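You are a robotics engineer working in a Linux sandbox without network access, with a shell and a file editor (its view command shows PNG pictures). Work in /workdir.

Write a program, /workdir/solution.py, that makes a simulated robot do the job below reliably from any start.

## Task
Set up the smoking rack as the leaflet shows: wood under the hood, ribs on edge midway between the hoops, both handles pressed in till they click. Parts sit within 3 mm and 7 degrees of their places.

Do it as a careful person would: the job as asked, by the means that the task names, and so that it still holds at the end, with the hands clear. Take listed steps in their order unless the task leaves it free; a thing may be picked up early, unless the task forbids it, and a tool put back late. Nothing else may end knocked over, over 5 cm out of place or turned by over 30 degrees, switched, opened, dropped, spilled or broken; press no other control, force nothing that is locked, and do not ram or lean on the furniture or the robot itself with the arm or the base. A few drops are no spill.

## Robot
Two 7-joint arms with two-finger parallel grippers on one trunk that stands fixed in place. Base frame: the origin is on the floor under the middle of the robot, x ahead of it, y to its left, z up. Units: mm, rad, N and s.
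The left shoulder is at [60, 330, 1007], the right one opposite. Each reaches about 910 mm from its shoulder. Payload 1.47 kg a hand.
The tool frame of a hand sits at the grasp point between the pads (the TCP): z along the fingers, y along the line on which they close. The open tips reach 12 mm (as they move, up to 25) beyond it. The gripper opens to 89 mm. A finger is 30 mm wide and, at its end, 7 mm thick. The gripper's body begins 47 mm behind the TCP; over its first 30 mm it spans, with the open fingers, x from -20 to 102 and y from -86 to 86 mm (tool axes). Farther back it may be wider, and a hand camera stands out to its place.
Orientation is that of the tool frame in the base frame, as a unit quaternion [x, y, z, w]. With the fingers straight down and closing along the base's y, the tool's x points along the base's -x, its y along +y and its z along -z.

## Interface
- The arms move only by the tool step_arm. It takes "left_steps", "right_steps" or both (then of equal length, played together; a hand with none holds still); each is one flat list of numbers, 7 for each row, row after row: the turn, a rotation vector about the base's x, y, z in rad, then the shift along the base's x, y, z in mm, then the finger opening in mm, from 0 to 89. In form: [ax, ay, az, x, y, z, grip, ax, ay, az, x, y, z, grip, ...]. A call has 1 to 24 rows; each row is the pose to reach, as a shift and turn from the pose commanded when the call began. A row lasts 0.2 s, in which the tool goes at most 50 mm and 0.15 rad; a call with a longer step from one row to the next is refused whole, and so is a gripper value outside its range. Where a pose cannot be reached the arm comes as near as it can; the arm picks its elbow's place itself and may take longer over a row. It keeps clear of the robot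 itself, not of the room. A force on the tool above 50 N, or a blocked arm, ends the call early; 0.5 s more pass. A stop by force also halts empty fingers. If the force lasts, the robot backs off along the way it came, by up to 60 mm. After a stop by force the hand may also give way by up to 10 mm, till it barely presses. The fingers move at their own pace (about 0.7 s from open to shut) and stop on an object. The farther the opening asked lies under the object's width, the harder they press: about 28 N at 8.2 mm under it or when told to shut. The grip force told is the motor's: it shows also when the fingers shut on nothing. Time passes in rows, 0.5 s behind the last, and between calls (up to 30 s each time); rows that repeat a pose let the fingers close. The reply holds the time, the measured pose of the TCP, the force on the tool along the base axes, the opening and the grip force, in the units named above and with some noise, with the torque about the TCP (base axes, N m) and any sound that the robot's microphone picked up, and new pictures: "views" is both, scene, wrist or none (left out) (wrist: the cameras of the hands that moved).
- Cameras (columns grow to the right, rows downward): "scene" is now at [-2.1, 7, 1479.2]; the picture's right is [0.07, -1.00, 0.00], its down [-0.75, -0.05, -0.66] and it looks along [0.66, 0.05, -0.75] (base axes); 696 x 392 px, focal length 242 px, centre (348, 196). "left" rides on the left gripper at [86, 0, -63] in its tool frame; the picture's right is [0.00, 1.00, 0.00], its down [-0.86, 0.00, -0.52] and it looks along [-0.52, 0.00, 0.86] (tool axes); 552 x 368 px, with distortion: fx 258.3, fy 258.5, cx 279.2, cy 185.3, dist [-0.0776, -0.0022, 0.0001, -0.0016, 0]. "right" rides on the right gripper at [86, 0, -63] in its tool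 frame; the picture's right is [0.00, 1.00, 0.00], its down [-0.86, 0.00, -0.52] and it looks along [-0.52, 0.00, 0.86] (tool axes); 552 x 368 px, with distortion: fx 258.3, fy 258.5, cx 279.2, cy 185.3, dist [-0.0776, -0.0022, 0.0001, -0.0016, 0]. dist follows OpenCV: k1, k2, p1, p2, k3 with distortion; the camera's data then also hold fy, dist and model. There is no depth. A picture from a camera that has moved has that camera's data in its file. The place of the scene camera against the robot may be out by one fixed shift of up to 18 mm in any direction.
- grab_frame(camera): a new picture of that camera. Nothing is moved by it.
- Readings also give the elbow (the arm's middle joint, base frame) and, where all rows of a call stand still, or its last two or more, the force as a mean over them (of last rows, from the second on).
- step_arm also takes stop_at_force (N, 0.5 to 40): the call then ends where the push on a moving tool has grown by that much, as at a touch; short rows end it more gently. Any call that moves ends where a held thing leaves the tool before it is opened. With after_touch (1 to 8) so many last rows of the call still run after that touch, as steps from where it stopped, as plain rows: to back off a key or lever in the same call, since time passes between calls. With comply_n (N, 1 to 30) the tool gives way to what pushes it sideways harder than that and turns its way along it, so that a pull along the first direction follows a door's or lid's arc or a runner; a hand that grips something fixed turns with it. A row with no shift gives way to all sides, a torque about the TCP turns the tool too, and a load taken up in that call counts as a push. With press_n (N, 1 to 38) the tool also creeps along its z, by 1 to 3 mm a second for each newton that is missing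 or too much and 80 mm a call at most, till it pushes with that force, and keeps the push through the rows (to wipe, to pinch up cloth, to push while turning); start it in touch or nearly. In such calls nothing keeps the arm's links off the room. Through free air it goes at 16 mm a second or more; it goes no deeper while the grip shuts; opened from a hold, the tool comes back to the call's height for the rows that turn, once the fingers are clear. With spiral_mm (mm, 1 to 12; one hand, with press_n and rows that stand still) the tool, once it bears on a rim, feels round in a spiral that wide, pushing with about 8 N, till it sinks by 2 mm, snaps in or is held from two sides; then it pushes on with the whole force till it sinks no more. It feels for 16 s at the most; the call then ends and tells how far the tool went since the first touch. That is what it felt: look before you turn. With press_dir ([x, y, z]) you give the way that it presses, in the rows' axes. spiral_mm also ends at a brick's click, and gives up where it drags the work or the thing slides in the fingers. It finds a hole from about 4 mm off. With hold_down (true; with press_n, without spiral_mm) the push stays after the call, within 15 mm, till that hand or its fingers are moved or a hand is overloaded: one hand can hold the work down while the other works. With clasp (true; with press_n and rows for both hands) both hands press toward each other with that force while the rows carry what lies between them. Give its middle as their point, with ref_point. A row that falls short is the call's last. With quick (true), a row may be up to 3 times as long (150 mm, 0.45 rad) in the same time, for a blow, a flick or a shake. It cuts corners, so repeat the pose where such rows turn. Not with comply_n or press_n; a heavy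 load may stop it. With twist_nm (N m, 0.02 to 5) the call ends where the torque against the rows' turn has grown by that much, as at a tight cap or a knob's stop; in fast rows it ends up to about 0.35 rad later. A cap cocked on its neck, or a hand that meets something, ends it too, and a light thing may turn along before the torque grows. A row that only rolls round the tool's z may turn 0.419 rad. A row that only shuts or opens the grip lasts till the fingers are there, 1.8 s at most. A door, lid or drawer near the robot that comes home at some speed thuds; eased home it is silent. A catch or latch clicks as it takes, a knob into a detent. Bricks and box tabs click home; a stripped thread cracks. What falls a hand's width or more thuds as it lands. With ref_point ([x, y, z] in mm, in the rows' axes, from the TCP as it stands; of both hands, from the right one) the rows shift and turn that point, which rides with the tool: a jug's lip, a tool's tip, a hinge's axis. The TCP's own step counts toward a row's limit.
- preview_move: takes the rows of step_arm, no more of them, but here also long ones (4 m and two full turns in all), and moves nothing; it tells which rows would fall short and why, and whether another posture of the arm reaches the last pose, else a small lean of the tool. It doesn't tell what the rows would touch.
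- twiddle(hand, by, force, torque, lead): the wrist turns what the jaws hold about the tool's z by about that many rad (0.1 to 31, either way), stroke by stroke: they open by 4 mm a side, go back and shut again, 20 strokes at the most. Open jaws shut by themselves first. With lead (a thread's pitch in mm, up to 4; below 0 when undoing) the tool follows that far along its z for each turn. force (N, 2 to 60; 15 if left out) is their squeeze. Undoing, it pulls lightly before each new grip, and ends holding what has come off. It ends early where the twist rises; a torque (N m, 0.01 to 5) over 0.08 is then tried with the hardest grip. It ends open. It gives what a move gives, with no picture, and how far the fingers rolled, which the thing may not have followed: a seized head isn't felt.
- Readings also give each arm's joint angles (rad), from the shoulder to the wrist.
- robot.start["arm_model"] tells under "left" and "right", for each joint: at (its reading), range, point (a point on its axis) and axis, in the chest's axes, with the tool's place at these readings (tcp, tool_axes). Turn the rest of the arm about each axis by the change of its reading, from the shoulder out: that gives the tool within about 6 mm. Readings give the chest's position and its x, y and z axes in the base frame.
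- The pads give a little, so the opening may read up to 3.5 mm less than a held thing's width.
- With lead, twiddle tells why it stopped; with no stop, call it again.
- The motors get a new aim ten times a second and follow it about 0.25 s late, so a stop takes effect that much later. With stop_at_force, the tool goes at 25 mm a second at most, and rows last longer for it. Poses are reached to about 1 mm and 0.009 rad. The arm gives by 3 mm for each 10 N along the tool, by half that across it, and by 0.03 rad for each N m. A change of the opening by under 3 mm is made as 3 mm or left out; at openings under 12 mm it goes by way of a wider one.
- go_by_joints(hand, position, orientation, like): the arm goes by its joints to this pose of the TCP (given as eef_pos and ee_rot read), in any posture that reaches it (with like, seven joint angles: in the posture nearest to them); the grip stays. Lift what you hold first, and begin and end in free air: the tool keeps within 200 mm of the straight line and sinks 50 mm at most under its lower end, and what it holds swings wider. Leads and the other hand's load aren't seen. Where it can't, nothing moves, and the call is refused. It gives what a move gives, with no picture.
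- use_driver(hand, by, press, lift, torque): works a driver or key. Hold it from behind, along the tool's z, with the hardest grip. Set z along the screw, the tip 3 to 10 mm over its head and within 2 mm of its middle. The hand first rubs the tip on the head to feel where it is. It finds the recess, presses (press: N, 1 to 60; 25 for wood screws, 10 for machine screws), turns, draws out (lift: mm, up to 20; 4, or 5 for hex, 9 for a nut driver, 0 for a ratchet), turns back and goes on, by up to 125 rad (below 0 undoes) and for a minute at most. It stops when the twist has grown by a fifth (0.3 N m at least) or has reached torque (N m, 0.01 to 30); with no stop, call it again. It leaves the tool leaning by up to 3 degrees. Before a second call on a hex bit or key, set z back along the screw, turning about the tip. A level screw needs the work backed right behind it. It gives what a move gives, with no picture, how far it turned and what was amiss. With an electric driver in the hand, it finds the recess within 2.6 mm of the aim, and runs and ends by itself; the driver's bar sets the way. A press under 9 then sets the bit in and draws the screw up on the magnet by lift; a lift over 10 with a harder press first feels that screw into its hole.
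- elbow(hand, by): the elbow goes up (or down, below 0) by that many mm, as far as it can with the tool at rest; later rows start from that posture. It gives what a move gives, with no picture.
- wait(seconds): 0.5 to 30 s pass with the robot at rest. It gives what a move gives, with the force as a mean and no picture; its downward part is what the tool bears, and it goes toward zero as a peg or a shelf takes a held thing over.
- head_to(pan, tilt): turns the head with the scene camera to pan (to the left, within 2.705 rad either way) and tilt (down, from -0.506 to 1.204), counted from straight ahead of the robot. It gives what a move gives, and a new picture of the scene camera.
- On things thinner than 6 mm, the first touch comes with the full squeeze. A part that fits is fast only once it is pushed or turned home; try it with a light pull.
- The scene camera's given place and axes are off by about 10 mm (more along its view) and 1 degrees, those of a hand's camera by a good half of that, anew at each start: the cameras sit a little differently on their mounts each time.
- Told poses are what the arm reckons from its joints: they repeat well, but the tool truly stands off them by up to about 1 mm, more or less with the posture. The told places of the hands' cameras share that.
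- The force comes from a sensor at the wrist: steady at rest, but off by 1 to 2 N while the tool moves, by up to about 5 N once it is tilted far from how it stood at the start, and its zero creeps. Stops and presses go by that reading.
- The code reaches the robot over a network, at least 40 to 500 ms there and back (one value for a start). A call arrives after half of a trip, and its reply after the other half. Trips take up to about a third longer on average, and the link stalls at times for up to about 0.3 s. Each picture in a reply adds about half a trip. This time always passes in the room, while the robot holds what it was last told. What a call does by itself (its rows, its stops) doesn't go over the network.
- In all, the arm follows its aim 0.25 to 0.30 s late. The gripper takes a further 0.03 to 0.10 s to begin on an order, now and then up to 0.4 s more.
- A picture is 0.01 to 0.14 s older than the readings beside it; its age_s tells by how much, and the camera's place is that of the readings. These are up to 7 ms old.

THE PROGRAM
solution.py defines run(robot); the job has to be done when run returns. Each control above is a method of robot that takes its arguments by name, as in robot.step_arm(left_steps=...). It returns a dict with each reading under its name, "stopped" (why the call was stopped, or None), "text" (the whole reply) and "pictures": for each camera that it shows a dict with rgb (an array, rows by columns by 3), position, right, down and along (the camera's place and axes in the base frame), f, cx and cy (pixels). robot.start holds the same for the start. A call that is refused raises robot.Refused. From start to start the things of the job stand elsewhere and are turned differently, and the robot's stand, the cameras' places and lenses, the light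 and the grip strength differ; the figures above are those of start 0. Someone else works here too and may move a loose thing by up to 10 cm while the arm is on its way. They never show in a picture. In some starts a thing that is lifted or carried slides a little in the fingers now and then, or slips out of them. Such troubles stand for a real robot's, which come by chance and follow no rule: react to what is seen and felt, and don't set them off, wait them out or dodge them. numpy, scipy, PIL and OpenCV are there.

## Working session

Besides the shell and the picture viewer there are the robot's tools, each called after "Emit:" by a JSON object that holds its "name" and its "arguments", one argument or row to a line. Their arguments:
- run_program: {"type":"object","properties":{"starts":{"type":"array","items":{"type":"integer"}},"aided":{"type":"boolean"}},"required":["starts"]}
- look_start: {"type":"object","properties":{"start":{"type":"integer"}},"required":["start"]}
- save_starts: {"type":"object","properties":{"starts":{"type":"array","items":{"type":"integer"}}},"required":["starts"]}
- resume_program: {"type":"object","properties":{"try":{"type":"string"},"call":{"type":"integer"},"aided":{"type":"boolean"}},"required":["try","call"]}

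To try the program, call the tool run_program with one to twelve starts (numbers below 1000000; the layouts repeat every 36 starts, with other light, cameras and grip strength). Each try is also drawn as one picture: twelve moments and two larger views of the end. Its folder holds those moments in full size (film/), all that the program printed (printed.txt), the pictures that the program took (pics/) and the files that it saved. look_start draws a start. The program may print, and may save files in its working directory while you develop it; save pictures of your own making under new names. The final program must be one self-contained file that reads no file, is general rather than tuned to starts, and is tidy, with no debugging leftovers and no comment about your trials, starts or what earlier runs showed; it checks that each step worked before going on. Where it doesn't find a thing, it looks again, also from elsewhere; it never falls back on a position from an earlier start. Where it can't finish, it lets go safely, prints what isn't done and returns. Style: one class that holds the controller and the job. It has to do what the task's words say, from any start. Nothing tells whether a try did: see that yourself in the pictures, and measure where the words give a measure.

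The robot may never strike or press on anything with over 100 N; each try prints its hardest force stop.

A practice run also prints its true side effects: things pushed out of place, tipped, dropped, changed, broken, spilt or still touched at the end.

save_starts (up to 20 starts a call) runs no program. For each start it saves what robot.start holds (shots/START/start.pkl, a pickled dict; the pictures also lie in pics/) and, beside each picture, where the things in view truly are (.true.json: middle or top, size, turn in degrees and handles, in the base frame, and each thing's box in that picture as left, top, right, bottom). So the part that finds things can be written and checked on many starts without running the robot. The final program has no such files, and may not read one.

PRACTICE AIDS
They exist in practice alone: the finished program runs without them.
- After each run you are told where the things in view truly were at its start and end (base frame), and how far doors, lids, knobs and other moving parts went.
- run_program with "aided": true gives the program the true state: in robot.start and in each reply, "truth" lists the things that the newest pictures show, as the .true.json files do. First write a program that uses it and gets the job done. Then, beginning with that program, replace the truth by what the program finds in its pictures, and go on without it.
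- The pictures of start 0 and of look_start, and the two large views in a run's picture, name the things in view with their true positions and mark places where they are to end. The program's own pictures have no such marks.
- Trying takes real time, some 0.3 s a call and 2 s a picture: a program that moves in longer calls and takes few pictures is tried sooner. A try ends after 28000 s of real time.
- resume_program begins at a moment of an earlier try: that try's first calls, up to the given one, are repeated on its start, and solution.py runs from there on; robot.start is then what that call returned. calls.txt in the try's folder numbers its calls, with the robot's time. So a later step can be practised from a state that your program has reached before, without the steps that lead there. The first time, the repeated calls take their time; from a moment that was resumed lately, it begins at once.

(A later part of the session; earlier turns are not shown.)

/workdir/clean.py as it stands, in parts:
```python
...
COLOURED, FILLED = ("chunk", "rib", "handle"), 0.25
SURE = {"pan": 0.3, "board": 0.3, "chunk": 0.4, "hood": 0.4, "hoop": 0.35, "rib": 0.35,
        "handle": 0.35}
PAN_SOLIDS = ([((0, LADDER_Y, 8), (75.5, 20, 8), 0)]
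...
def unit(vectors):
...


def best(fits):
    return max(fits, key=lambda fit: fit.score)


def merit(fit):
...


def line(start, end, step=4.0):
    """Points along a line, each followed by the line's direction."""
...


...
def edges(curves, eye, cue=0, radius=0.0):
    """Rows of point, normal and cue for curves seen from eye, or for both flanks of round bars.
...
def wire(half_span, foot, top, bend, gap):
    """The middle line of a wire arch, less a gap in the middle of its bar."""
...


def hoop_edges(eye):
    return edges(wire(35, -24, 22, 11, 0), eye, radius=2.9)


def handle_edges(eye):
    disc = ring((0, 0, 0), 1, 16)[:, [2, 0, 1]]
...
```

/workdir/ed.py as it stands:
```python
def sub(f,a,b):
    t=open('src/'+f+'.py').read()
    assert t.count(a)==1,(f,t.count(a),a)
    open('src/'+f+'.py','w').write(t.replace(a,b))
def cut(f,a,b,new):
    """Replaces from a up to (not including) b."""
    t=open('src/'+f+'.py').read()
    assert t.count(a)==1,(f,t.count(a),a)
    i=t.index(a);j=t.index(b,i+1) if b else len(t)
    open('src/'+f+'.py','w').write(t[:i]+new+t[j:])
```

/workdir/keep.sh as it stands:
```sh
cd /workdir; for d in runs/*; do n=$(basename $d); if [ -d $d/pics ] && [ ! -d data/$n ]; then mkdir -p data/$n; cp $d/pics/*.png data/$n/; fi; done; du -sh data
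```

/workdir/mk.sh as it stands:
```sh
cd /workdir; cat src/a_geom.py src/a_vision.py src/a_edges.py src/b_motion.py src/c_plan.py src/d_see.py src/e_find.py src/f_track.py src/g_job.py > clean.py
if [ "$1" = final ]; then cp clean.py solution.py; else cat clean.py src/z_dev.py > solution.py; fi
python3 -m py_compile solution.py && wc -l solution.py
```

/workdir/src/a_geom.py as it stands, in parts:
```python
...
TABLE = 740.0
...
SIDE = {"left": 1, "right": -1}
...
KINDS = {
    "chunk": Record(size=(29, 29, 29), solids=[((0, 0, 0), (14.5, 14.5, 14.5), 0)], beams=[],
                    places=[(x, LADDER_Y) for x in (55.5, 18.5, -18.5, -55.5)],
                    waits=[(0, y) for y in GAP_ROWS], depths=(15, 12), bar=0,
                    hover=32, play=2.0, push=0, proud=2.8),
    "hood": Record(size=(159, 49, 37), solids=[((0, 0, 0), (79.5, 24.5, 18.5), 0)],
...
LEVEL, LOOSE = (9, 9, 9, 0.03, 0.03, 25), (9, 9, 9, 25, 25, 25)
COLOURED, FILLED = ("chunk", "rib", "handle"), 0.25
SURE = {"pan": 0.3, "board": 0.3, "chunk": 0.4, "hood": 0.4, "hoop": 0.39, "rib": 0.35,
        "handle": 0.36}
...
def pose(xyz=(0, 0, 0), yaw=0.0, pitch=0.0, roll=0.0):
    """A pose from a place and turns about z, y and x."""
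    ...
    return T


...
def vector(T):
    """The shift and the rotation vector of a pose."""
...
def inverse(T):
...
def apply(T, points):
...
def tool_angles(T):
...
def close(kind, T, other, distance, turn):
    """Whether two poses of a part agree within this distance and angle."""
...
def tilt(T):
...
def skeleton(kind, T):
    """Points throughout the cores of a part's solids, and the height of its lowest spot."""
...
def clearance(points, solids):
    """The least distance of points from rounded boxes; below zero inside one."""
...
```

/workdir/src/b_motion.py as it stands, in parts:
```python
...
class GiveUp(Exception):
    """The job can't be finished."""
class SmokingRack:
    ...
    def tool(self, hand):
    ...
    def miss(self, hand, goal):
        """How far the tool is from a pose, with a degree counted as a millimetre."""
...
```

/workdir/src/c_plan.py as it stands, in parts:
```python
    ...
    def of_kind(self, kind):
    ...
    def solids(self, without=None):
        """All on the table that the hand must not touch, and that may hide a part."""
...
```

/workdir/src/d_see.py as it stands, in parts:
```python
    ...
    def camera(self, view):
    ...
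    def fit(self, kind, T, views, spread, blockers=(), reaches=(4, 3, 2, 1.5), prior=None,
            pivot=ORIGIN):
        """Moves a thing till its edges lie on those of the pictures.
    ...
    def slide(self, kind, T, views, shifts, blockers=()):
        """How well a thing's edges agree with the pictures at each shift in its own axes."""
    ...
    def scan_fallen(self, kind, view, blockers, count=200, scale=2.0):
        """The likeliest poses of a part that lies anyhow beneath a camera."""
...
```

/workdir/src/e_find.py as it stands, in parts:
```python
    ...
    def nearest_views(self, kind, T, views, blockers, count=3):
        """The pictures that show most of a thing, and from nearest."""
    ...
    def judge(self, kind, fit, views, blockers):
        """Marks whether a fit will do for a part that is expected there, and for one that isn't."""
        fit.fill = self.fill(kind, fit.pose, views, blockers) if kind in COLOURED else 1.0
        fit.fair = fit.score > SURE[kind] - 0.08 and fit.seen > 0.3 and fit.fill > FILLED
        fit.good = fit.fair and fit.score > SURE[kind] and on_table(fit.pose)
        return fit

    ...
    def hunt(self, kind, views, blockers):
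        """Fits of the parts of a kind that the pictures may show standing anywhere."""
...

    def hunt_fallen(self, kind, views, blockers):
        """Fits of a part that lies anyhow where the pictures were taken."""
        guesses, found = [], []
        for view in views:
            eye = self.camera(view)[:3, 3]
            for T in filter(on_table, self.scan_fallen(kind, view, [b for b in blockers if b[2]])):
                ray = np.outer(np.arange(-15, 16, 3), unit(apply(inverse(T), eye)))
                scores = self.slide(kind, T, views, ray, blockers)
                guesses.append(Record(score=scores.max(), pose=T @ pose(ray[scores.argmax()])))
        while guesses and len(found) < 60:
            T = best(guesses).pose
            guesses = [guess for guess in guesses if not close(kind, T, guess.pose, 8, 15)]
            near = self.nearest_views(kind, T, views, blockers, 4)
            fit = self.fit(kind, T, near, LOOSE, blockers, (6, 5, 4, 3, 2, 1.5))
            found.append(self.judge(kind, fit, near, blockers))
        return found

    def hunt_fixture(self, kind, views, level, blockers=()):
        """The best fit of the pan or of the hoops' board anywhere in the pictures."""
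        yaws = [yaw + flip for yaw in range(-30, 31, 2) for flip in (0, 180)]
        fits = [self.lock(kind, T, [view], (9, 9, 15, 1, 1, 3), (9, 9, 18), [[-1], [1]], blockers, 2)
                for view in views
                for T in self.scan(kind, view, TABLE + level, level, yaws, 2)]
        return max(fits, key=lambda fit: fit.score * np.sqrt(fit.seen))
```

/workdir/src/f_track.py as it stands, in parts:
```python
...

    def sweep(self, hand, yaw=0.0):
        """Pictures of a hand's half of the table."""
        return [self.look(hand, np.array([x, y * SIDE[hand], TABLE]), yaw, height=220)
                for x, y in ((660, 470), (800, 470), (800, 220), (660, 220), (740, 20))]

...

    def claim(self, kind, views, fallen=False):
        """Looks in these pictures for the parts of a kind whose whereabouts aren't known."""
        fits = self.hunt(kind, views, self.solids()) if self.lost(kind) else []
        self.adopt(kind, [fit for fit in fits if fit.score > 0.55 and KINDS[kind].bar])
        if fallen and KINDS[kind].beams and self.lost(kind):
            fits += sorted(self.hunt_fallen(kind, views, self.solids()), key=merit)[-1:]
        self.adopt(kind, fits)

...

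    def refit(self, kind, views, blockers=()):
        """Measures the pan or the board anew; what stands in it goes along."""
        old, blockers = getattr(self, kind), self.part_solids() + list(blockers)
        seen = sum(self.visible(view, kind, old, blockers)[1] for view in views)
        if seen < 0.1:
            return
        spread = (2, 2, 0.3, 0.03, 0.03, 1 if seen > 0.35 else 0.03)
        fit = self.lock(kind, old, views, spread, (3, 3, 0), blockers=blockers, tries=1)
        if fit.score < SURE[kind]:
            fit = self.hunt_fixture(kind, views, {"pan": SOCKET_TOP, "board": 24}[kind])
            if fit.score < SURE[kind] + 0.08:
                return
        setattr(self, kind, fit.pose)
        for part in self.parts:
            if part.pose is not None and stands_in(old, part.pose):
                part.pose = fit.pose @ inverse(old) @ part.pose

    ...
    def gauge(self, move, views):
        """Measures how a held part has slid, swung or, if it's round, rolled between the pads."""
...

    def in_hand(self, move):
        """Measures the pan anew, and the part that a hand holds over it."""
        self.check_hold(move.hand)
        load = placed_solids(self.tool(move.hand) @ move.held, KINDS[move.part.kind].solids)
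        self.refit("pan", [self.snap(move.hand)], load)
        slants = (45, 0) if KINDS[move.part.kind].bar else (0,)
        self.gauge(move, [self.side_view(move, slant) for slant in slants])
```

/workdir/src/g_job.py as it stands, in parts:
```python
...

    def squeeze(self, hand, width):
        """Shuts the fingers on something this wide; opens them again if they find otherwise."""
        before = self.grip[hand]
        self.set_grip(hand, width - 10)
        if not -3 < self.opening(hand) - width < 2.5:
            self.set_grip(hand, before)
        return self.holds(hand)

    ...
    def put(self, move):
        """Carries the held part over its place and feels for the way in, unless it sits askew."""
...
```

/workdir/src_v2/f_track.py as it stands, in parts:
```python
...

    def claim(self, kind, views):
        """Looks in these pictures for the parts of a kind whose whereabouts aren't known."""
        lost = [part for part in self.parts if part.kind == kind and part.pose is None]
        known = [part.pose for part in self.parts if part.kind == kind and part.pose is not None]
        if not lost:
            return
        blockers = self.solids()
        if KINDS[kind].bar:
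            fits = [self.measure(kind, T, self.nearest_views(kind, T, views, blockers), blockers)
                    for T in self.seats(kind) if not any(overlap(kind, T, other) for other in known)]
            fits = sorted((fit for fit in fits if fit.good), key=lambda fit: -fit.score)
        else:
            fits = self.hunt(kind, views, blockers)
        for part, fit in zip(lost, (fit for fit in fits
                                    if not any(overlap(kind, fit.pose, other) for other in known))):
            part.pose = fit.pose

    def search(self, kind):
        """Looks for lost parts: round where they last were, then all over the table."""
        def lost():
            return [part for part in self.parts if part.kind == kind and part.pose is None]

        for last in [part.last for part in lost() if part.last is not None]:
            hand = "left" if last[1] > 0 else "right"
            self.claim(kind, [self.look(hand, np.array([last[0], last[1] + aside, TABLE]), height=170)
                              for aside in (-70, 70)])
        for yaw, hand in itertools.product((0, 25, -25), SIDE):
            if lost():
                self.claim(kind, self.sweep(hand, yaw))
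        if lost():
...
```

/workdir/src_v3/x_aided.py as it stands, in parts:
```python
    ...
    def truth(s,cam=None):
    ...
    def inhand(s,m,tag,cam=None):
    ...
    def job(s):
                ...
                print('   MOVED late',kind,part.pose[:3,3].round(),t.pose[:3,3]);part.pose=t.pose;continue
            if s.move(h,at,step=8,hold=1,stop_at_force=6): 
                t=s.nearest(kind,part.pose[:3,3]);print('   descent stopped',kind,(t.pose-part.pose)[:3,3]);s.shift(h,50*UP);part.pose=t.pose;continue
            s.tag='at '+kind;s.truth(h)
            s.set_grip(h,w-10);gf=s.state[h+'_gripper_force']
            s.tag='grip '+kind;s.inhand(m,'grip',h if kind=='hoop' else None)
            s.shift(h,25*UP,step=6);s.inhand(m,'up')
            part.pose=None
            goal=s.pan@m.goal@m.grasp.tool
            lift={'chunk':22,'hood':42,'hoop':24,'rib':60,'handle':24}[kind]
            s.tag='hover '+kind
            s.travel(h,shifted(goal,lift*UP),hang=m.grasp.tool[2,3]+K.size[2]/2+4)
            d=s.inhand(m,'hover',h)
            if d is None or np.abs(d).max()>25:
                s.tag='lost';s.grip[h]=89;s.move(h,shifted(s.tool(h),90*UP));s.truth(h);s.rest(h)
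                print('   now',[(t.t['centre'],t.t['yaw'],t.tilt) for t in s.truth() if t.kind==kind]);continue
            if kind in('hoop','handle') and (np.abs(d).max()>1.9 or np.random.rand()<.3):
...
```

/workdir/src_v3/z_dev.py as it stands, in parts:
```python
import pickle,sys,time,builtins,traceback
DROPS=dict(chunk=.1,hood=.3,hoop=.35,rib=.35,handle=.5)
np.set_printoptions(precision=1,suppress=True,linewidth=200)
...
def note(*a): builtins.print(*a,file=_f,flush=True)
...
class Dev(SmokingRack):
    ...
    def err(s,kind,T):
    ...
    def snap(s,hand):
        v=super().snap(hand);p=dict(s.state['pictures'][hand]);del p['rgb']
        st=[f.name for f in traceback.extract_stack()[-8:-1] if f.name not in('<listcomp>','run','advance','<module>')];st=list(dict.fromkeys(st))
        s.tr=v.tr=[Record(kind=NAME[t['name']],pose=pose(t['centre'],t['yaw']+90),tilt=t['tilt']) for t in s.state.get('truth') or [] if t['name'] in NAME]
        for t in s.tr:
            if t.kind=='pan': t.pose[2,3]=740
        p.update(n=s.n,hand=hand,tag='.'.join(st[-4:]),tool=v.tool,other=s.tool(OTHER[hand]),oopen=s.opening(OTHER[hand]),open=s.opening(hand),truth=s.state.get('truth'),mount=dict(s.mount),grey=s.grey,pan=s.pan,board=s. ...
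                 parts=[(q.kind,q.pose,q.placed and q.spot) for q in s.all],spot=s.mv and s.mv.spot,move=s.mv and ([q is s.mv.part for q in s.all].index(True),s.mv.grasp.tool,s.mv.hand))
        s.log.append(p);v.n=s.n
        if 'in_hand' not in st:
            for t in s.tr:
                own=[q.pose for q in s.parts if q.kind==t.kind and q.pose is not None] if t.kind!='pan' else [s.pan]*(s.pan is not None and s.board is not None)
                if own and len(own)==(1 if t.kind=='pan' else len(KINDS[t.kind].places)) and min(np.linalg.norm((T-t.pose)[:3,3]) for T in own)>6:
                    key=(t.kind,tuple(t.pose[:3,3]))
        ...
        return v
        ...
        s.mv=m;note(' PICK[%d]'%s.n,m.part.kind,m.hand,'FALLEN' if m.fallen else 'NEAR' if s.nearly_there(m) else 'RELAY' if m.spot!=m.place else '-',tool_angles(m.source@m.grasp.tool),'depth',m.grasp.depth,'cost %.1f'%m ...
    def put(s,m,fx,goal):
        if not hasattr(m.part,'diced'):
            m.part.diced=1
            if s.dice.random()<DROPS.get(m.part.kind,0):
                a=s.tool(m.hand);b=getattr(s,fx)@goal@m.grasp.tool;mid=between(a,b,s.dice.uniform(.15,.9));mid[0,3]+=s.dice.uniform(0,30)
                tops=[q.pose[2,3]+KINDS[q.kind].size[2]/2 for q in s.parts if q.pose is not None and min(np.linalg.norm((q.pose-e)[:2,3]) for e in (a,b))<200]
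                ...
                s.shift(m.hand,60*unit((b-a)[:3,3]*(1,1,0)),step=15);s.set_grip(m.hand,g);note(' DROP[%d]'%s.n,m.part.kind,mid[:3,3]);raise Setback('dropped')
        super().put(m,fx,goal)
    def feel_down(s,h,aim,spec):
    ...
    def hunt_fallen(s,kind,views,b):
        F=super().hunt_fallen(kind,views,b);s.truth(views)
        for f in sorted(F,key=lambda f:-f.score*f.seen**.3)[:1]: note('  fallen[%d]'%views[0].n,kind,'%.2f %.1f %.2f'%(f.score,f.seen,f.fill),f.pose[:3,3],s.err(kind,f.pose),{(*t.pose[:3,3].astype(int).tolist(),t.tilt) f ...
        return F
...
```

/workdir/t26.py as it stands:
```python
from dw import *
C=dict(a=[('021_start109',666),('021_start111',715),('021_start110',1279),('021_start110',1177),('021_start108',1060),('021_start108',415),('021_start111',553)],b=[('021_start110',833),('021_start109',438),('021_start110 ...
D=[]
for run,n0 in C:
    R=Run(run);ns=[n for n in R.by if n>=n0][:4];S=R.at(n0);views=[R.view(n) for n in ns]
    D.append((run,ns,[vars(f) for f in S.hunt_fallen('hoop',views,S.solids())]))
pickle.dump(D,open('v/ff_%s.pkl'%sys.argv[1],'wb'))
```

View /workdir/v/a.png

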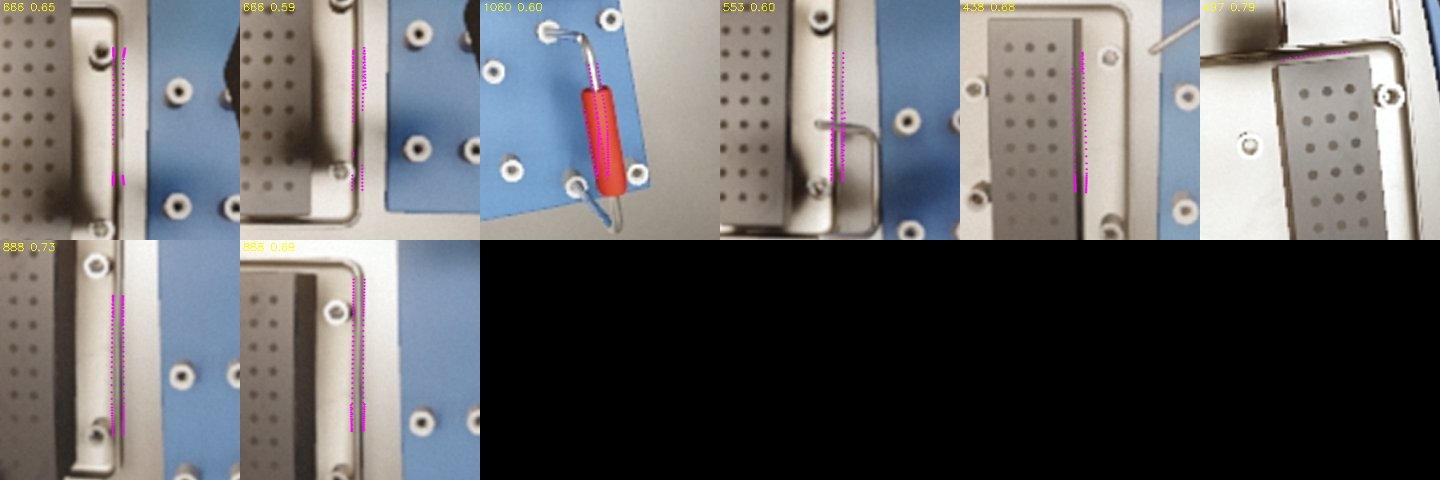

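```bash
cd /workdir && python3 - <<'E'
from ed import *
sub('a_edges','''def hoop_edges(eye):
    return edges(wire(35, -24, 22, 11, 0), eye, radius=2.9)
''','''def hoop_edges(eye):
    """Seen edge on, a hoop looks like any straight line, so it counts with fewer edges then."""
    stride = int(1 + 0.36 / (abs(unit(eye)[1]) + 0.05))
    return edges(wire(35, -24, 22, 11, 0), eye, radius=2.9)[::stride]
''')
sub('e_find','''            found.append(self.judge(kind, fit, near, blockers))
        return found
''','''            found.append(self.judge(kind, fit, near, blockers))
        return [fit for fit in found if clearance(skeleton(kind, fit.pose)[0], blockers) > -2.5]
''')
E
export OMP_NUM_THREADS=1; python3 t26.py a & python3 t26.py b; wait; python3 t27.py
```

```text
021_start109 666 false m 0.74 s 0.71 seen 1.2 thin 0.62 clear -2.1 low 723 [644.3  98.3 753.2] 91
021_start109 666 false m 0.00 s 0.29 seen 2.8 thin 0.27 clear 0.6 low 770 [641.7 106.1 782.8] 111
021_start111 715 false m 0.68 s 0.45 seen 3.9 thin 0.33 clear 1.1 low 757 [736.5 -56.2 760.9] 89
021_start111 715 false m 0.55 s 0.40 seen 2.9 thin 0.26 clear 20.2 low 743 [599.1 262.7 747.1] 93
021_start110 1279 false m 0.52 s 0.41 seen 2.3 thin 0.21 clear 55.5 low 737 [ 651.1 -355.7  745.4] 81
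021_start110 1279 false m 0.47 s 0.51 seen 0.8 thin 0.02 clear -2.4 low 754 [763.8 -11.7 768.2] 91
021_start110 1177 false m 0.00 s 0.17 seen 2.9 thin 0.26 clear 51.9 low 809 [775.2 289.3 821.9] 66
021_start110 1177 false m 0.00 s 0.14 seen 3.8 thin 0.17 clear 2.8 low 752 [781.2 266.3 769.4] 129
021_start108 1060 false m 0.47 s 0.41 seen 1.5 thin 0.17 clear 80.8 low 755 [873.1 166.5 779.5] 57
021_start108 1060 false m 0.00 s 0.32 seen 2.0 thin 0.17 clear 28.7 low 758 [673.3 558.6 796.4] 111
021_start108 415 TRUE  m 0.95 s 0.73 seen 2.4 thin 0.67 clear 3.4 low 741 [559.8 258.6 744.3] 89
021_start108 415 false m 0.59 s 0.46 seen 2.3 thin 0.41 clear 18.5 low 753 [568.  250.9 779.6] 87
021_start111 553 TRUE  m 0.97 s 0.65 seen 3.9 thin 0.31 clear 3.9 low 739 [734.6 222.3 754.2] 122
021_start111 553 false m 0.00 s 0.26 seen 3.6 thin 0.31 clear 2.4 low 758 [735.6 195.2 784. ] 67
021_start110 833 TRUE  m 0.73 s 0.52 seen 3.1 thin 0.54 clear -0.2 low 748 [742.1 258.3 760.9] 85
021_start109 438 TRUE  m 0.84 s 0.59 seen 3.3 thin 0.66 clear 2.8 low 751 [664.1 201.7 754.1] 90
021_start109 438 false m 0.00 s 0.29 seen 4.0 thin 0.15 clear 5.9 low 745 [745.6 195.3 749.5] 87
021_start110 520 TRUE  m 0.79 s 0.53 seen 3.8 thin 0.51 clear 1.8 low 747 [ 710.6 -112.3  758. ] 84
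021_start110 520 false m 0.00 s 0.28 seen 3.6 thin 0.17 clear 21.0 low 754 [792.2  91.2 774.7] 136
021_start108 497 TRUE  m 1.00 s 0.66 seen 3.9 thin 0.52 clear 2.3 low 744 [743.9 208.  766.5] 91
021_start108 497 false m 0.60 s 0.44 seen 2.9 thin 0.36 clear 11.5 low 741 [736.  365.  746.2] 86
021_start108 956 false m 0.53 s 0.43 seen 2.0 thin 0.34 clear 87.2 low 730 [887.5  78.2 753.1] 147
021_start108 956 false m 0.00 s 0.26 seen 3.7 thin 0.16 clear 59.8 low 731 [727.8 -69.7 768.9] 149
021_start111 888 false m 0.62 s 0.52 seen 1.9 thin 0.08 clear -0.5 low 730 [624.2 168.2 757.6] 88
021_start111 888 false m 0.00 s 0.19 seen 3.5 thin 0.07 clear 20.6 low 768 [610.6 251.3 776. ] 103
021_start109 888 false m 0.54 s 0.41 seen 2.5 thin 0.24 clear 0.5 low 778 [641.6 111.7 782. ] 90
021_start109 888 false m 0.52 s 0.48 seen 1.3 thin 0.18 clear 114.0 low 751 [935.  -38.9 770.5] 55
```

```bash
cd /workdir && python3 t22.py 021_start108 021_start109 021_start110 021_start111 020_start102 020_start76 020_start79 020_start80 020_start77 | cut -c1-120 | tail -22;python3 t23.py 021_start108 021_start109 021_start110 021_start111 020_start102 020_start76
```

```text
021_start109 863 handle EMPTY 0.62 0.63
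021_start110 414 hoop 0.45 [-0.8 -1.3 -1.3] y0.6 t1/0 old 0.48 [-0.9 -0.7 -1.7] y0 t1/0   0.1s
021_start110 514 hoop EMPTY 0.17 0.19
021_start110 825 hoop EMPTY 0.06 0.13
021_start110 1134 handle EMPTY 0.57 0.58
021_start111 828 handle EMPTY 0.60 0.57
021_start111 1116 handle EMPTY 0.13 0.19
020_start102 379 hoop EMPTY 0.18 0.49
020_start102 580 hoop 0.50 [-0.1 -1.2 -2.3] y-0.0 t4/5 old 0.32 [ 0.  -2.1  0.3] y-0 t6/5  BAD 0.1s
020_start76 357 hoop 0.47 [-2.9 -0.8  0.2] y-0.5 t0/0 old 0.47 [-2.7 -0.4 -0.1] y-1 t2/0   0.1s
020_start79 439 hoop 0.65 [-1.1 -2.2 -1.4] y0.4 t0/0 old 0.69 [-1.2 -2.1 -1.4] y0 t0/0 [ 0.1  0. 0.1s
020_start77 391 hoop 0.54 [-0.9  0.1 -2.5] y-0.4 t1/0 old 0.57 [-0.9  0.2 -2.7] y-0 t1/0   0.1s
124 [ 1.   -0.41 -0.26 -0.68  0.08  0.58  0.61] [0.   0.67 0.79 0.56 0.48 0.06 0.1 ]
10 [ 0.   -0.38 -0.23 -0.15  0.27  0.6   0.52] [0.   0.55 0.79 0.47 0.34 0.04 0.16]
021_start108 [0.6, 0.66, 0.11, 0.09] [0.59, 0.57, 0.53, 0.55, 0.54, 0.29, 0.07, 0.07, 0.09, 0.1]
   empty [[0.32, 1.7], [0.29, 0.9], [0.25, 1.9], [0.22, 1.1], [0.21, 1.8], [0.21, 1.6]]
021_start109 [0.58, 0.59, 0.1, 0.08] [0.57, 0.52, 0.46, 0.58, 0.53, 0.34, 0.07, 0.09, 0.07, 0.18]
   empty [[0.31, 1.7], [0.26, 1.8], [0.26, 1.0], [0.23, 1.7], [0.22, 1.6], [0.2, 1.8]]
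021_start110 [0.47, 0.46, 0.1, 0.12] [0.46, 0.36, 0.45, 0.42, 0.45, 0.29, 0.08, 0.08, 0.08, 0.19]
   empty [[0.34, 1.7], [0.31, 1.8], [0.25, 1.1], [0.24, 1.5], [0.22, 1.7], [0.21, 1.7]]
021_start111 [0.55, 0.52, 0.1, 0.15] [0.48, 0.52, 0.51, 0.56, 0.49, 0.35, 0.07, 0.08, 0.08, 0.17]
   empty [[0.28, 1.0], [0.24, 1.6], [0.24, 1.6], [0.22, 1.6], [0.2, 1.6], [0.18, 1.8]]
020_start102 [0.58, 0.58, 0.1, 0.1] [0.6, 0.53, 0.48, 0.49, 0.52, 0.3, 0.07, 0.07, 0.1, 0.1]
   empty [[0.34, 1.7], [0.3, 1.7], [0.3, 0.9], [0.29, 1.5], [0.28, 0.9], [0.27, 1.5]]
020_start76 [0.56, 0.57, 0.12, 0.09] [0.5, 0.43, 0.44, 0.55, 0.56, 0.31, 0.06, 0.06, 0.08, 0.08]
   empty [[0.27, 1.1], [0.24, 1.7], [0.24, 1.7], [0.23, 1.8], [0.2, 1.8], [0.2, 1.8]]
```

```bash
cd /workdir && python3 - <<'E'
from ed import *
sub('a_edges','''    """Seen edge on, a hoop looks like any straight line, so it counts with fewer edges then."""
    stride = int(1 + 0.36 / (abs(unit(eye)[1]) + 0.05))
    return edges(wire(35, -24, 22, 11, 0), eye, radius=2.9)[::stride]
''','''    return edges(wire(35, -24, 22, 11, 0), eye, radius=2.9)
''')
cut('e_find','    def hunt_fallen(','    def hunt_fixture(','''    def hunt_fallen(self, kind, views, blockers):
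        """Fits of a part that lies anyhow where the pictures were taken."""
        def facing(T):
            """Leaves out the pictures that see a wire edge on, when it looks like any line."""
            return [view for view in views if not KINDS[kind].bar
                    or abs(unit((view.told - T)[:3, 3]) @ T[:3, 1]) > 0.25]

        guesses, found = [], []
        for view in views:
            eye = self.camera(view)[:3, 3]
            for T in filter(on_table, self.scan_fallen(kind, view, [b for b in blockers if b[2]])):
                ray = np.outer(np.arange(-15, 16, 3), unit(apply(inverse(T), eye)))
                scores = self.slide(kind, T, facing(T), ray, blockers)
                guesses.append(Record(score=scores.max(), pose=T @ pose(ray[scores.argmax()])))
        while guesses and len(found) < 50:
            T = best(guesses).pose
            guesses = [guess for guess in guesses if not close(kind, T, guess.pose, 8, 15)]
            near = self.nearest_views(kind, T, facing(T), blockers, 4)
            fit = self.fit(kind, T, near, LOOSE, blockers, (6, 5, 4, 3, 2, 1.5))
            core, lowest = skeleton(kind, fit.pose)
            if clearance(core, blockers) > -2.5 and lowest > TABLE - 9:
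                found.append(self.judge(kind, fit, near, blockers))
        return found

''')
cut('f_track','    def claim(','    def refit(','''    def claim(self, kind, views):
        """Looks in these pictures for standing parts of a kind whose whereabouts aren't known."""
        if self.lost(kind):
            self.adopt(kind, self.hunt(kind, views, self.solids()))

    def search(self, kind):
        """Looks for lost parts: round where they last were, then all over the table from three sides.

        A faint sighting of a grey part counts only once the whole table has been looked at.
        """
        looks = [functools.partial(self.look_round, part.last, 70, 170)
                 for part in self.lost(kind) if part.last is not None]
        looks += [functools.partial(self.sweep, hand, yaw) for yaw in (0, 25, -25) for hand in SIDE]
        sightings = []
        while self.lost(kind):
            if not looks:
                raise GiveUp(f"a {kind} isn't to be found")
            views = looks.pop(0)()
            self.refit("pan", views)
            standing = self.hunt(kind, views, self.solids())
            self.adopt(kind, [fit for fit in standing if fit.score > 0.48])
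            sightings += standing
            if self.lost(kind) and KINDS[kind].beams:
                sightings += sorted(self.hunt_fallen(kind, views, self.solids()), key=merit)[-1:]
            self.adopt(kind, [fit for fit in sightings if kind in COLOURED or tilt(fit.pose) < 15
                              or merit(fit) > 0.7 or len(looks) <= 4])
        self.supply.setdefault(kind, np.mean([part.pose[:3, 3] for part in self.of_kind(kind)], axis=0))

''')
sub('a_geom','"hoop": 0.39','"hoop": 0.35')
sub('e_find','fit.score > SURE[kind] - 0.08 and','fit.score > SURE[kind] - 0.04 and')
sub('a_geom','"chunk": 0.4, "hood": 0.4, "hoop": 0.35, "rib": 0.35,\n        "handle": 0.36','"chunk": 0.38, "hood": 0.38, "hoop": 0.35, "rib": 0.33,\n        "handle": 0.34')
# dev
cut('z_dev','    def in_hand(','    def squeeze(','''    def gauge(s,m,views):
        t0=time.time();super().gauge(m,views);h=m.held;t=s.tool(m.hand);s.truth(views);b=m.grasp.beam
        note('  inhand[%d]'%s.n,m.part.kind+str(len(views)),vector(inverse(b)@m.grasp.tool@h@b),'err',s.err(m.part.kind,t@h),'nominal',s.err(m.part.kind,t@inverse(m.grasp.tool)),'sc %.2f %.2f'%(s.kept.score,s.l.score),'rel',apply(inverse(s.pan@m.goal),(t@h)[:3,3]) if m.goal is not None else np.zeros(3),'%.0fs'%(time.time()-t0))
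    def can_put(s,m):
        r=super().can_put(m)
        if not r: note('  CROOKED')
        return r
    def lay_down(s,m):
        super().lay_down(m);note('  LAID[%d]'%s.n,s.tool(m.hand)[:3,3])
    def travel(s,h,goal,hang=25.):
        try: super().travel(h,goal,hang)
        finally:
            if s.miss(h,goal)>8: note('   [%d] SHORT'%s.n,[f.name for f in traceback.extract_stack()[-4:-1]],h,goal[:3,3],tool_angles(goal),'%.0f'%s.miss(h,goal),np.array(s.state[h+'_joint angles']))
''')
sub('z_dev','def put(s,m,fx,goal):','def put(s,m):')
sub('z_dev','getattr(s,fx)@goal@m','s.pan@m.goal@m')
sub('z_dev','super().put(m,fx,goal)','return super().put(m)')
cut('z_dev','    def claim(','    def sweep(','''    def hunt(s,kind,views,b):
        s.truth(views);return super().hunt(kind,views,b)
    def adopt(s,kind,fits):
        lost=s.lost(kind);super().adopt(kind,fits)
        if lost: note(' claim[%d]'%s.n,kind,[s.err(kind,q.pose) if q.pose is not None else None for q in lost])
''')
sub('z_dev','key=lambda f:-f.score*f.seen**.3)[:1]','key=lambda f:-merit(f)-f.score/9)[:1]')
sub('z_dev',"if 'in_hand' not in st:","if 'in_hand' not in st and 'hand_over' not in st:")
sub('z_dev',"s.mv.grasp.tool,s.mv.hand))","s.mv.grasp.tool,s.mv.hand),grasp=s.mv and s.mv.grasp,held=getattr(s.mv,'held',None))")
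sub('z_dev','DROPS=dict(chunk=.1,hood=.3,hoop=.35,rib=.35,handle=.5)','DROPS={}')
E
sh mk.sh
```

```text
1866 solution.py
```

Emit:
{"name": "run_program", "arguments": {
  "starts": [112,113,114,115,116,117],
  "aided": true
}}

```text
start 112: the program ran to its end; ended at 1520 s after 899 calls; force stops 0; side effects: none; picture: runs/024_start112/film.png
truly, at the start (base frame, mm): smoking pan middle [725.0, -8.0, 749.0], turned -89.0 degrees; hickory chunk middle [577.0, -128.0, 754.0], turned 176.0 degrees; hickory chunk middle [583.0, -47.0, 754.0], turned -68.0 degrees; hickory chunk middle [555.0, -320.0, 754.0], turned 86.0 degrees; hickory chunk middle [594.0, -464.0, 760.0], turned -150.0 degrees; smoke hood middle [636.0, 296.0, 768.0], turned 0.0 degrees; wire hoop middle [756.0, 192.0, 775.0], turned -90.0 degrees; wire hoop middle [756.0, 228.0, 775.0], turned -90.0 degrees; wire hoop middle [756.0, 264.0, 775.0], turned -90.0 degrees; wire hoop middle [757.0, 300.0, 775.0], turned -90.0 degrees; wire hoop middle [757.0, 336.0, 775.0], turned -90.0 degrees; rib portion middle [767.0, -220.0, 779.0], turned 98.0 degrees; rib portion middle [749.0, -285.0, 779.0], turned -88.0 degrees; rib portion middle [751.0, -347.0, 779.0], turned -90.0 degrees; rib portion middle [753.0, -409.0, 779.0], turned -92.0 degrees; carrying handle middle [757.0, 378.0, 794.0], turned -90.0 degrees
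truly, at the end (base frame, mm): smoking pan middle [719.0, -6.0, 749.0], turned -90.0 degrees; smoke hood middle [718.0, 98.0, 763.0], turned -90.0 degrees; wire hoop middle [719.0, -32.0, 770.0], turned -90.0 degrees; wire hoop middle [719.0, 12.0, 770.0], turned -90.0 degrees; wire hoop middle [719.0, -120.0, 770.0], turned -90.0 degrees; wire hoop middle [719.0, -76.0, 770.0], turned -89.0 degrees; wire hoop middle [718.0, 56.0, 770.0], turned -90.0 degrees; rib portion middle [720.0, -98.0, 774.0], turned 91.0 degrees; rib portion middle [718.0, -11.0, 774.0], turned -90.0 degrees; rib portion middle [718.0, 34.0, 774.0], turned -90.0 degrees; rib portion middle [719.0, -53.0, 774.0], turned -90.0 degrees; carrying handle middle [720.0, -152.0, 789.0], turned -90.0 degrees; carrying handle middle [718.0, 140.0, 789.0], turned -90.0 degrees; rib board middle [710.0, -317.0, 745.0], turned -88.0 degrees; hoop board middle [711.0, 306.0, 752.0], turned -90.0 degrees

start 113: the program ran to its end; ended at 1354 s after 892 calls; force stops 0; side effects: none; picture: runs/024_start113/film.png
truly, at the start (base frame, mm): smoking pan middle [683.0, -33.0, 749.0], turned -85.0 degrees; hickory chunk middle [542.0, -187.0, 754.0], turned -81.0 degrees; hickory chunk middle [562.0, -93.0, 754.0], turned -94.0 degrees; hickory chunk middle [544.0, -373.0, 759.0], turned -95.0 degrees; hickory chunk middle [808.0, -220.0, 759.0], turned 90.0 degrees; smoke hood middle [548.0, 246.0, 768.0], turned -176.0 degrees; wire hoop middle [685.0, 163.0, 775.0], turned -85.0 degrees; wire hoop middle [682.0, 199.0, 775.0], turned -85.0 degrees; wire hoop middle [679.0, 234.0, 775.0], turned -85.0 degrees; wire hoop middle [676.0, 270.0, 775.0], turned -85.0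 degrees; wire hoop middle [673.0, 306.0, 775.0], turned -85.0 degrees; rib portion middle [715.0, -259.0, 779.0], turned -83.0 degrees; rib portion middle [720.0, -321.0, 779.0], turned -85.0 degrees; rib portion middle [667.0, -430.0, 779.0], turned -119.0 degrees; rib portion middle [784.0, -448.0, 779.0], turned -48.0 degrees; carrying handle middle [669.0, 348.0, 794.0], turned -85.0 degrees
truly, at the end (base frame, mm): smoking pan middle [674.0, -32.0, 749.0], turned -85.0 degrees; smoke hood middle [665.0, 72.0, 763.0], turned -85.0 degrees; wire hoop middle [683.0, -145.0, 770.0], turned -85.0 degrees; wire hoop middle [676.0, -57.0, 770.0], turned -85.0 degrees; wire hoop middle [673.0, -14.0, 770.0], turned -85.0 degrees; wire hoop middle [680.0, -101.0, 770.0], turned -85.0 degrees; wire hoop middle [669.0, 30.0, 770.0], turned -85.0 degrees; rib portion middle [675.0, -37.0, 774.0], turned -85.0 degrees; rib portion middle [670.0, 8.0, 774.0], turned -85.0 degrees; rib portion middle [678.0, -79.0, 774.0], turned -85.0 degrees; rib portion middle [682.0, -125.0, 774.0], turned -85.0 degrees; carrying handle middle [662.0, 114.0, 789.0], turned -85.0 degrees; carrying handle middle [686.0, -177.0, 789.0], turned -85.0 degrees; rib board middle [683.0, -355.0, 745.0], turned -85.0 degrees; hoop board middle [630.0, 272.0, 752.0], turned -85.0 degrees

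start 114: the program ran to its end; ended at 1348 s after 877 calls; force stops 0; side effects: none; picture: runs/024_start114/film.png
truly, at the start (base frame, mm): smoking pan middle [701.0, -20.0, 749.0], turned 93.0 degrees; hickory chunk middle [506.0, -279.0, 754.0], turned 123.0 degrees; hickory chunk middle [532.0, -197.0, 760.0], turned -45.0 degrees; hickory chunk middle [560.0, -385.0, 764.0], turned -68.0 degrees; hickory chunk middle [546.0, -457.0, 764.0], turned 67.0 degrees; smoke hood middle [559.0, 276.0, 768.0], turned 30.0 degrees; wire hoop middle [698.0, 182.0, 775.0], turned -90.0 degrees; wire hoop middle [698.0, 218.0, 775.0], turned -90.0 degrees; wire hoop middle [697.0, 254.0, 775.0], turned -90.0 degrees; wire hoop middle [697.0, 290.0, 775.0], turned -90.0 degrees; wire hoop middle [697.0, 326.0, 775.0], turned -90.0 degrees; rib portion middle [699.0, -243.0, 779.0], turned -87.0 degrees; rib portion middle [760.0, -296.0, 779.0], turned -102.0 degrees; rib portion middle [701.0, -366.0, 779.0], turned -91.0 degrees; rib portion middle [719.0, -427.0, 779.0], turned -114.0 degrees; carrying handle middle [697.0, 368.0, 794.0], turned -90.0 degrees
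truly, at the end (base frame, mm): smoking pan middle [693.0, -18.0, 749.0], turned 95.0 degrees; smoke hood middle [701.0, -122.0, 763.0], turned 94.0 degrees; wire hoop middle [692.0, 8.0, 770.0], turned -86.0 degrees; wire hoop middle [695.0, -36.0, 770.0], turned -86.0 degrees; wire hoop middle [688.0, 52.0, 770.0], turned -86.0 degrees; wire hoop middle [699.0, -80.0, 770.0], turned -86.0 degrees; wire hoop middle [685.0, 95.0, 770.0], turned -85.0 degrees; rib portion middle [690.0, 29.0, 774.0], turned -86.0 degrees; rib portion middle [694.0, -14.0, 774.0], turned -86.0 degrees; rib portion middle [687.0, 74.0, 774.0], turned -85.0 degrees; rib portion middle [697.0, -58.0, 774.0], turned -86.0 degrees; carrying handle middle [682.0, 127.0, 789.0], turned -86.0 degrees; carrying handle middle [705.0, -164.0, 789.0], turned -85.0 degrees; rib board middle [660.0, -336.0, 745.0], turned -89.0 degrees; hoop board middle [652.0, 296.0, 752.0], turned -90.0 degrees

start 115: the program ran to its end; ended at 1403 s after 896 calls; force stops 0; side effects: none; picture: runs/024_start115/film.png
truly, at the start (base frame, mm): smoking pan middle [704.0, 43.0, 749.0], turned -85.0 degrees; hickory chunk middle [553.0, -243.0, 759.0], turned -72.0 degrees; hickory chunk middle [570.0, -123.0, 754.0], turned -162.0 degrees; hickory chunk middle [625.0, -315.0, 764.0], turned -78.0 degrees; hickory chunk middle [572.0, -417.0, 759.0], turned -142.0 degrees; smoke hood middle [568.0, 334.0, 768.0], turned 3.0 degrees; wire hoop middle [695.0, 237.0, 775.0], turned -87.0 degrees; wire hoop middle [693.0, 273.0, 775.0], turned -87.0 degrees; wire hoop middle [690.0, 309.0, 775.0], turned -87.0 degrees; wire hoop middle [688.0, 345.0, 775.0], turned -87.0 degrees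; wire hoop middle [686.0, 381.0, 775.0], turned -87.0 degrees; rib portion middle [728.0, -181.0, 779.0], turned -83.0 degrees; rib portion middle [734.0, -243.0, 779.0], turned -85.0 degrees; rib portion middle [785.0, -305.0, 779.0], turned 79.0 degrees; rib portion middle [745.0, -366.0, 779.0], turned -89.0 degrees; carrying handle middle [684.0, 423.0, 794.0], turned -87.0 degrees
truly, at the end (base frame, mm): smoking pan middle [696.0, 44.0, 749.0], turned -86.0 degrees; smoke hood middle [690.0, 149.0, 763.0], turned 94.0 degrees; wire hoop middle [702.0, -26.0, 770.0], turned -86.0 degrees; wire hoop middle [705.0, -69.0, 770.0], turned -86.0 degrees; wire hoop middle [695.0, 62.0, 770.0], turned -86.0 degrees; wire hoop middle [699.0, 18.0, 770.0], turned -86.0 degrees; wire hoop middle [692.0, 106.0, 770.0], turned -86.0 degrees; rib portion middle [700.0, -4.0, 774.0], turned -86.0 degrees; rib portion middle [697.0, 41.0, 774.0], turned -86.0 degrees; rib portion middle [703.0, -49.0, 774.0], turned 94.0 degrees; rib portion middle [693.0, 84.0, 774.0], turned -86.0 degrees; carrying handle middle [707.0, -102.0, 789.0], turned -86.0 degrees; carrying handle middle [686.0, 190.0, 789.0], turned -86.0 degrees; hoop board middle [642.0, 348.0, 752.0], turned -87.0 degrees; rib board middle [697.0, -277.0, 745.0], turned -85.0 degrees

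start 116: the program ran to its end; ended at 1637 s after 881 calls; force stops 0; side effects: none; picture: runs/024_start116/film.png
truly, at the start (base frame, mm): smoking pan middle [723.0, -19.0, 749.0], turned -98.0 degrees; hickory chunk middle [566.0, -162.0, 754.0], turned 13.0 degrees; hickory chunk middle [564.0, -86.0, 754.0], turned 141.0 degrees; hickory chunk middle [593.0, -469.0, 760.0], turned 112.0 degrees; hickory chunk middle [806.0, -293.0, 754.0], turned -75.0 degrees; smoke hood middle [621.0, 307.0, 768.0], turned -9.0 degrees; wire hoop middle [724.0, 186.0, 775.0], turned -99.0 degrees; wire hoop middle [729.0, 222.0, 775.0], turned -99.0 degrees; wire hoop middle [735.0, 257.0, 775.0], turned -99.0 degrees; wire hoop middle [740.0, 293.0, 775.0], turned -99.0 degrees; wire hoop middle [746.0, 329.0, 775.0], turned -99.0 degrees; rib portion middle [570.0, -225.0, 779.0], turned 110.0 degrees; rib portion middle [693.0, -298.0, 779.0], turned -96.0 degrees; rib portion middle [687.0, -360.0, 779.0], turned -98.0 degrees; rib portion middle [681.0, -422.0, 779.0], turned -100.0 degrees; carrying handle middle [752.0, 370.0, 794.0], turned -99.0 degrees
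truly, at the end (base frame, mm): smoking pan middle [717.0, -16.0, 749.0], turned -98.0 degrees; smoke hood middle [732.0, 86.0, 763.0], turned -98.0 degrees; wire hoop middle [700.0, -129.0, 770.0], turned -98.0 degrees; wire hoop middle [720.0, 2.0, 770.0], turned -98.0 degrees; wire hoop middle [707.0, -85.0, 770.0], turned -99.0 degrees; wire hoop middle [713.0, -42.0, 770.0], turned -99.0 degrees; wire hoop middle [726.0, 45.0, 770.0], turned -98.0 degrees; rib portion middle [704.0, -107.0, 774.0], turned 82.0 degrees; rib portion middle [723.0, 23.0, 774.0], turned -98.0 degrees; rib portion middle [717.0, -20.0, 774.0], turned -98.0 degrees; rib portion middle [710.0, -64.0, 774.0], turned -98.0 degrees; carrying handle middle [696.0, -161.0, 789.0], turned -98.0 degrees; carrying handle middle [739.0, 128.0, 789.0], turned -98.0 degrees; rib board middle [650.0, -325.0, 745.0], turned -95.0 degrees; hoop board middle [696.0, 306.0, 752.0], turned -99.0 degrees

start 117: the program ran to its end; ended at 399 s after 248 calls; force stops 0; side effects: none; picture: runs/024_start117/film.png
truly, at the start (base frame, mm): smoking pan middle [716.0, 51.0, 749.0], turned -89.0 degrees; hickory chunk middle [674.0, -170.0, 764.0], turned -136.0 degrees; hickory chunk middle [568.0, -186.0, 759.0], turned -106.0 degrees; hickory chunk middle [706.0, -445.0, 754.0], turned -49.0 degrees; hickory chunk middle [762.0, -408.0, 759.0], turned -117.0 degrees; smoke hood middle [612.0, 359.0, 768.0], turned -2.0 degrees; wire hoop middle [729.0, 252.0, 775.0], turned -92.0 degrees; wire hoop middle [730.0, 288.0, 775.0], turned -92.0 degrees; wire hoop middle [731.0, 324.0, 775.0], turned -92.0 degrees; wire hoop middle [732.0, 360.0, 775.0], turned -92.0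 degrees; wire hoop middle [733.0, 396.0, 775.0], turned -92.0 degrees; rib portion middle [573.0, -84.0, 769.0], turned 150.0 degrees; rib portion middle [761.0, -216.0, 779.0], turned -100.0 degrees; rib portion middle [758.0, -305.0, 779.0], turned 83.0 degrees; rib portion middle [747.0, -353.0, 779.0], turned -94.0 degrees; carrying handle middle [734.0, 437.0, 794.0], turned -92.0 degrees
truly, at the end (base frame, mm): smoking pan middle [716.0, 51.0, 749.0], turned -89.0 degrees; hickory chunk middle [733.0, 154.0, 759.0], turned -89.0 degrees; hickory chunk middle [770.0, 154.0, 759.0], turned -88.0 degrees; hickory chunk middle [696.0, 154.0, 759.0], turned -92.0 degrees; hickory chunk middle [783.0, -387.0, 764.0], turned -103.0 degrees; smoke hood middle [612.0, 359.0, 768.0], turned -2.0 degrees; wire hoop middle [729.0, 252.0, 775.0], turned -92.0 degrees; wire hoop middle [730.0, 288.0, 775.0], turned -92.0 degrees; wire hoop middle [731.0, 324.0, 775.0], turned -92.0 degrees; wire hoop middle [732.0, 360.0, 775.0], turned -92.0 degrees; wire hoop middle [733.0, 396.0, 775.0], turned -92.0 degrees; rib portion middle [573.0, -84.0, 769.0], turned 150.0 degrees; rib portion middle [761.0, -216.0, 779.0], turned -100.0 degrees; rib portion middle [758.0, -305.0, 779.0], turned 83.0 degrees; rib portion middle [747.0, -353.0, 779.0], turned -94.0 degrees; carrying handle middle [734.0, 437.0, 794.0], turned -92.0 degrees
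```

```bash
cd /workdir; rm -rf data/020*; sh keep.sh; python3 rep.py 024 2>&1 | cut -c1-200; grep -c snap runs/024*/notes.txt
```

```text
839M	data
== 024_start112 END t 1520.3 calls 899 pics 186 real 3512
   [143] REFUSED go_by_joints ['put', 'put', 'travel', 'travel', 'swing'] it found no way there; nothing moved
   [144] REFUSED go_by_joints ['put', 'travel', 'travel', 'swing', 'swing'] it found no way there; nothing moved
   locate[822] 2 handle 0.65 1.8 0.97 - far [-0.5 0. 1. ]
== 024_start113 END t 1354.2 calls 892 pics 186 real 3223
   claim[51] handle ['- far', '[ 0.7 0.2 -0.6] y-0 t1/0']
   [142] REFUSED go_by_joints ['put', 'put', 'travel', 'travel', 'swing'] it found no way there; nothing moved
   [143] REFUSED go_by_joints ['put', 'travel', 'travel', 'swing', 'swing'] it found no way there; nothing moved
   locate[691] 2 handle 0.66 1.8 0.97 - far
   locate[747] 2 handle 0.65 1.6 0.98 - far [0. 0.3 1. ]
   press[844] 38 [16.7 0.6 19.8] [-2. 0.9 38.1]
== 024_start114 END t 1347.5 calls 877 pics 186 real 3186
   claim[49] handle ['- far', '[-0.5 -0.8 -0. ] y0 t0/0']
   claim[49] chunk ['[ 0.6 0.9 -0.7] y-1 t0/0', '[ 0.4 -0.6 -0.7] y1 t0/0', '[ 1. 0. -1.3] y1 t27/30', '[1.9 1.2 6. ] y32 t36/90']
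   [53] SURPRISE bring.inspect.look chunk [ 506. -279. 754.] tilt 90 by 6
   [501] REFUSED go_by_joints ['side_view', 'travel', 'travel', 'swing', 'swing'] it found no way there; nothing moved
   [503] REFUSED go_by_joints ['travel', 'travel', 'swing', 'swing', 'swing'] it found no way there; nothing moved
   [505] REFUSED go_by_joints ['travel', 'swing', 'swing', 'swing', 'swing'] it found no way there; nothing moved
   locate[681] 2 handle 0.65 1.8 0.98 - far
   locate[738] 2 handle 0.62 1.7 0.98 - far [-0. 0.1 1.9]
== 024_start115 END t 1402.8 calls 896 pics 188 real 3261
   claim[48] handle ['[ 1.1 -0.8 0.9] y-0 t0/0', '- far']
   !! chunk: it isn't in its place
   [521] REFUSED go_by_joints ['side_view', 'travel', 'travel', 'swing', 'swing'] it found no way there; nothing moved
   [523] REFUSED go_by_joints ['travel', 'travel', 'swing', 'swing', 'swing'] it found no way there; nothing moved
   [525] REFUSED go_by_joints ['travel', 'swing', 'swing', 'swing', 'swing'] it found no way there; nothing moved
   [542] REFUSED go_by_joints ['travel', 'travel', 'swing', 'swing', 'swing'] it found no way there; nothing moved
   [544] REFUSED go_by_joints ['travel', 'swing', 'swing', 'swing', 'swing'] it found no way there; nothing moved
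   refit[728] in_hand pan 0.65 0.1 [ 0.7 -2.7 0.3 -0. ] [ 1.5 -2.7 0.5] y0 t0/0
   locate[766] 2 handle 0.62 1.8 0.96 - far
   locate[822] 2 handle 0.60 1.9 0.96 - far [-0.1 -0.1 1.1]
   locate[856] 2 hood 0.61 1.8 1.00 [-1.1 1.8 0.6] y-0 t0/0 [ 1. 1.8 -1.1]
== 024_start116 END t 1636.8 calls 881 pics 186 real 3745
   claim[49] handle ['- far', '[0.1 0.5 0. ] y-0 t0/0']
   locate[748] 2 handle 0.65 1.8 0.94 - far
   locate[806] 2 handle 0.62 1.8 0.97 - far [-0.5 0. 1.1]
== 024_start117 END t 399.0 calls 248 pics 72 real 957
   claim[48] handle ['- far', '[-0.9 0.8 0. ] y1 t0/0']
   inhand[150] chunk1 [-0.4 0. -4.5 0. -0.1 0. ] err [-0.8 0. -4.1] y0 t0/3 nominal [-0.4 0. 0.5] y0 t0/3 sc 0.18 0.41
   still[176] chunk 0.23 [-0.9 -0.6 -0.1 -0. 0. -1.1]
   [182] move travel None stopped in row 2 (right hand): the held thing left the tool
   [182] SHORT ['deliver', 'put', 'put'] right [651.7 153.3 818.6] [ 0.8 -37.9 -0.2] 582 [-0.4 0.6 0.3 1.9 -0. -0.1 0.4]
   !! chunk: the arm was stopped on its way
   !! chunk: no hand can get at it
   !! chunk: no hand can get at it
   !! chunk: no hand can get at it
   !! chunk: no hand can get at it
   !! chunk: no hand can get at it
   !! chunk: no hand can get at it
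   !! chunk: no hand can get at it
   !! chunk: no hand can get at it
   !! chunk: no hand can get at it
   !! chunk: no hand can get at it
   !! Stopped, as a chunk won't go into its place.
   !! Not done: chunk, hood, hoop, rib, handle.
runs/024_start112/notes.txt:2
runs/024_start113/notes.txt:2
runs/024_start114/notes.txt:2
runs/024_start115/notes.txt:2
runs/024_start116/notes.txt:2
runs/024_start117/notes.txt:0
```

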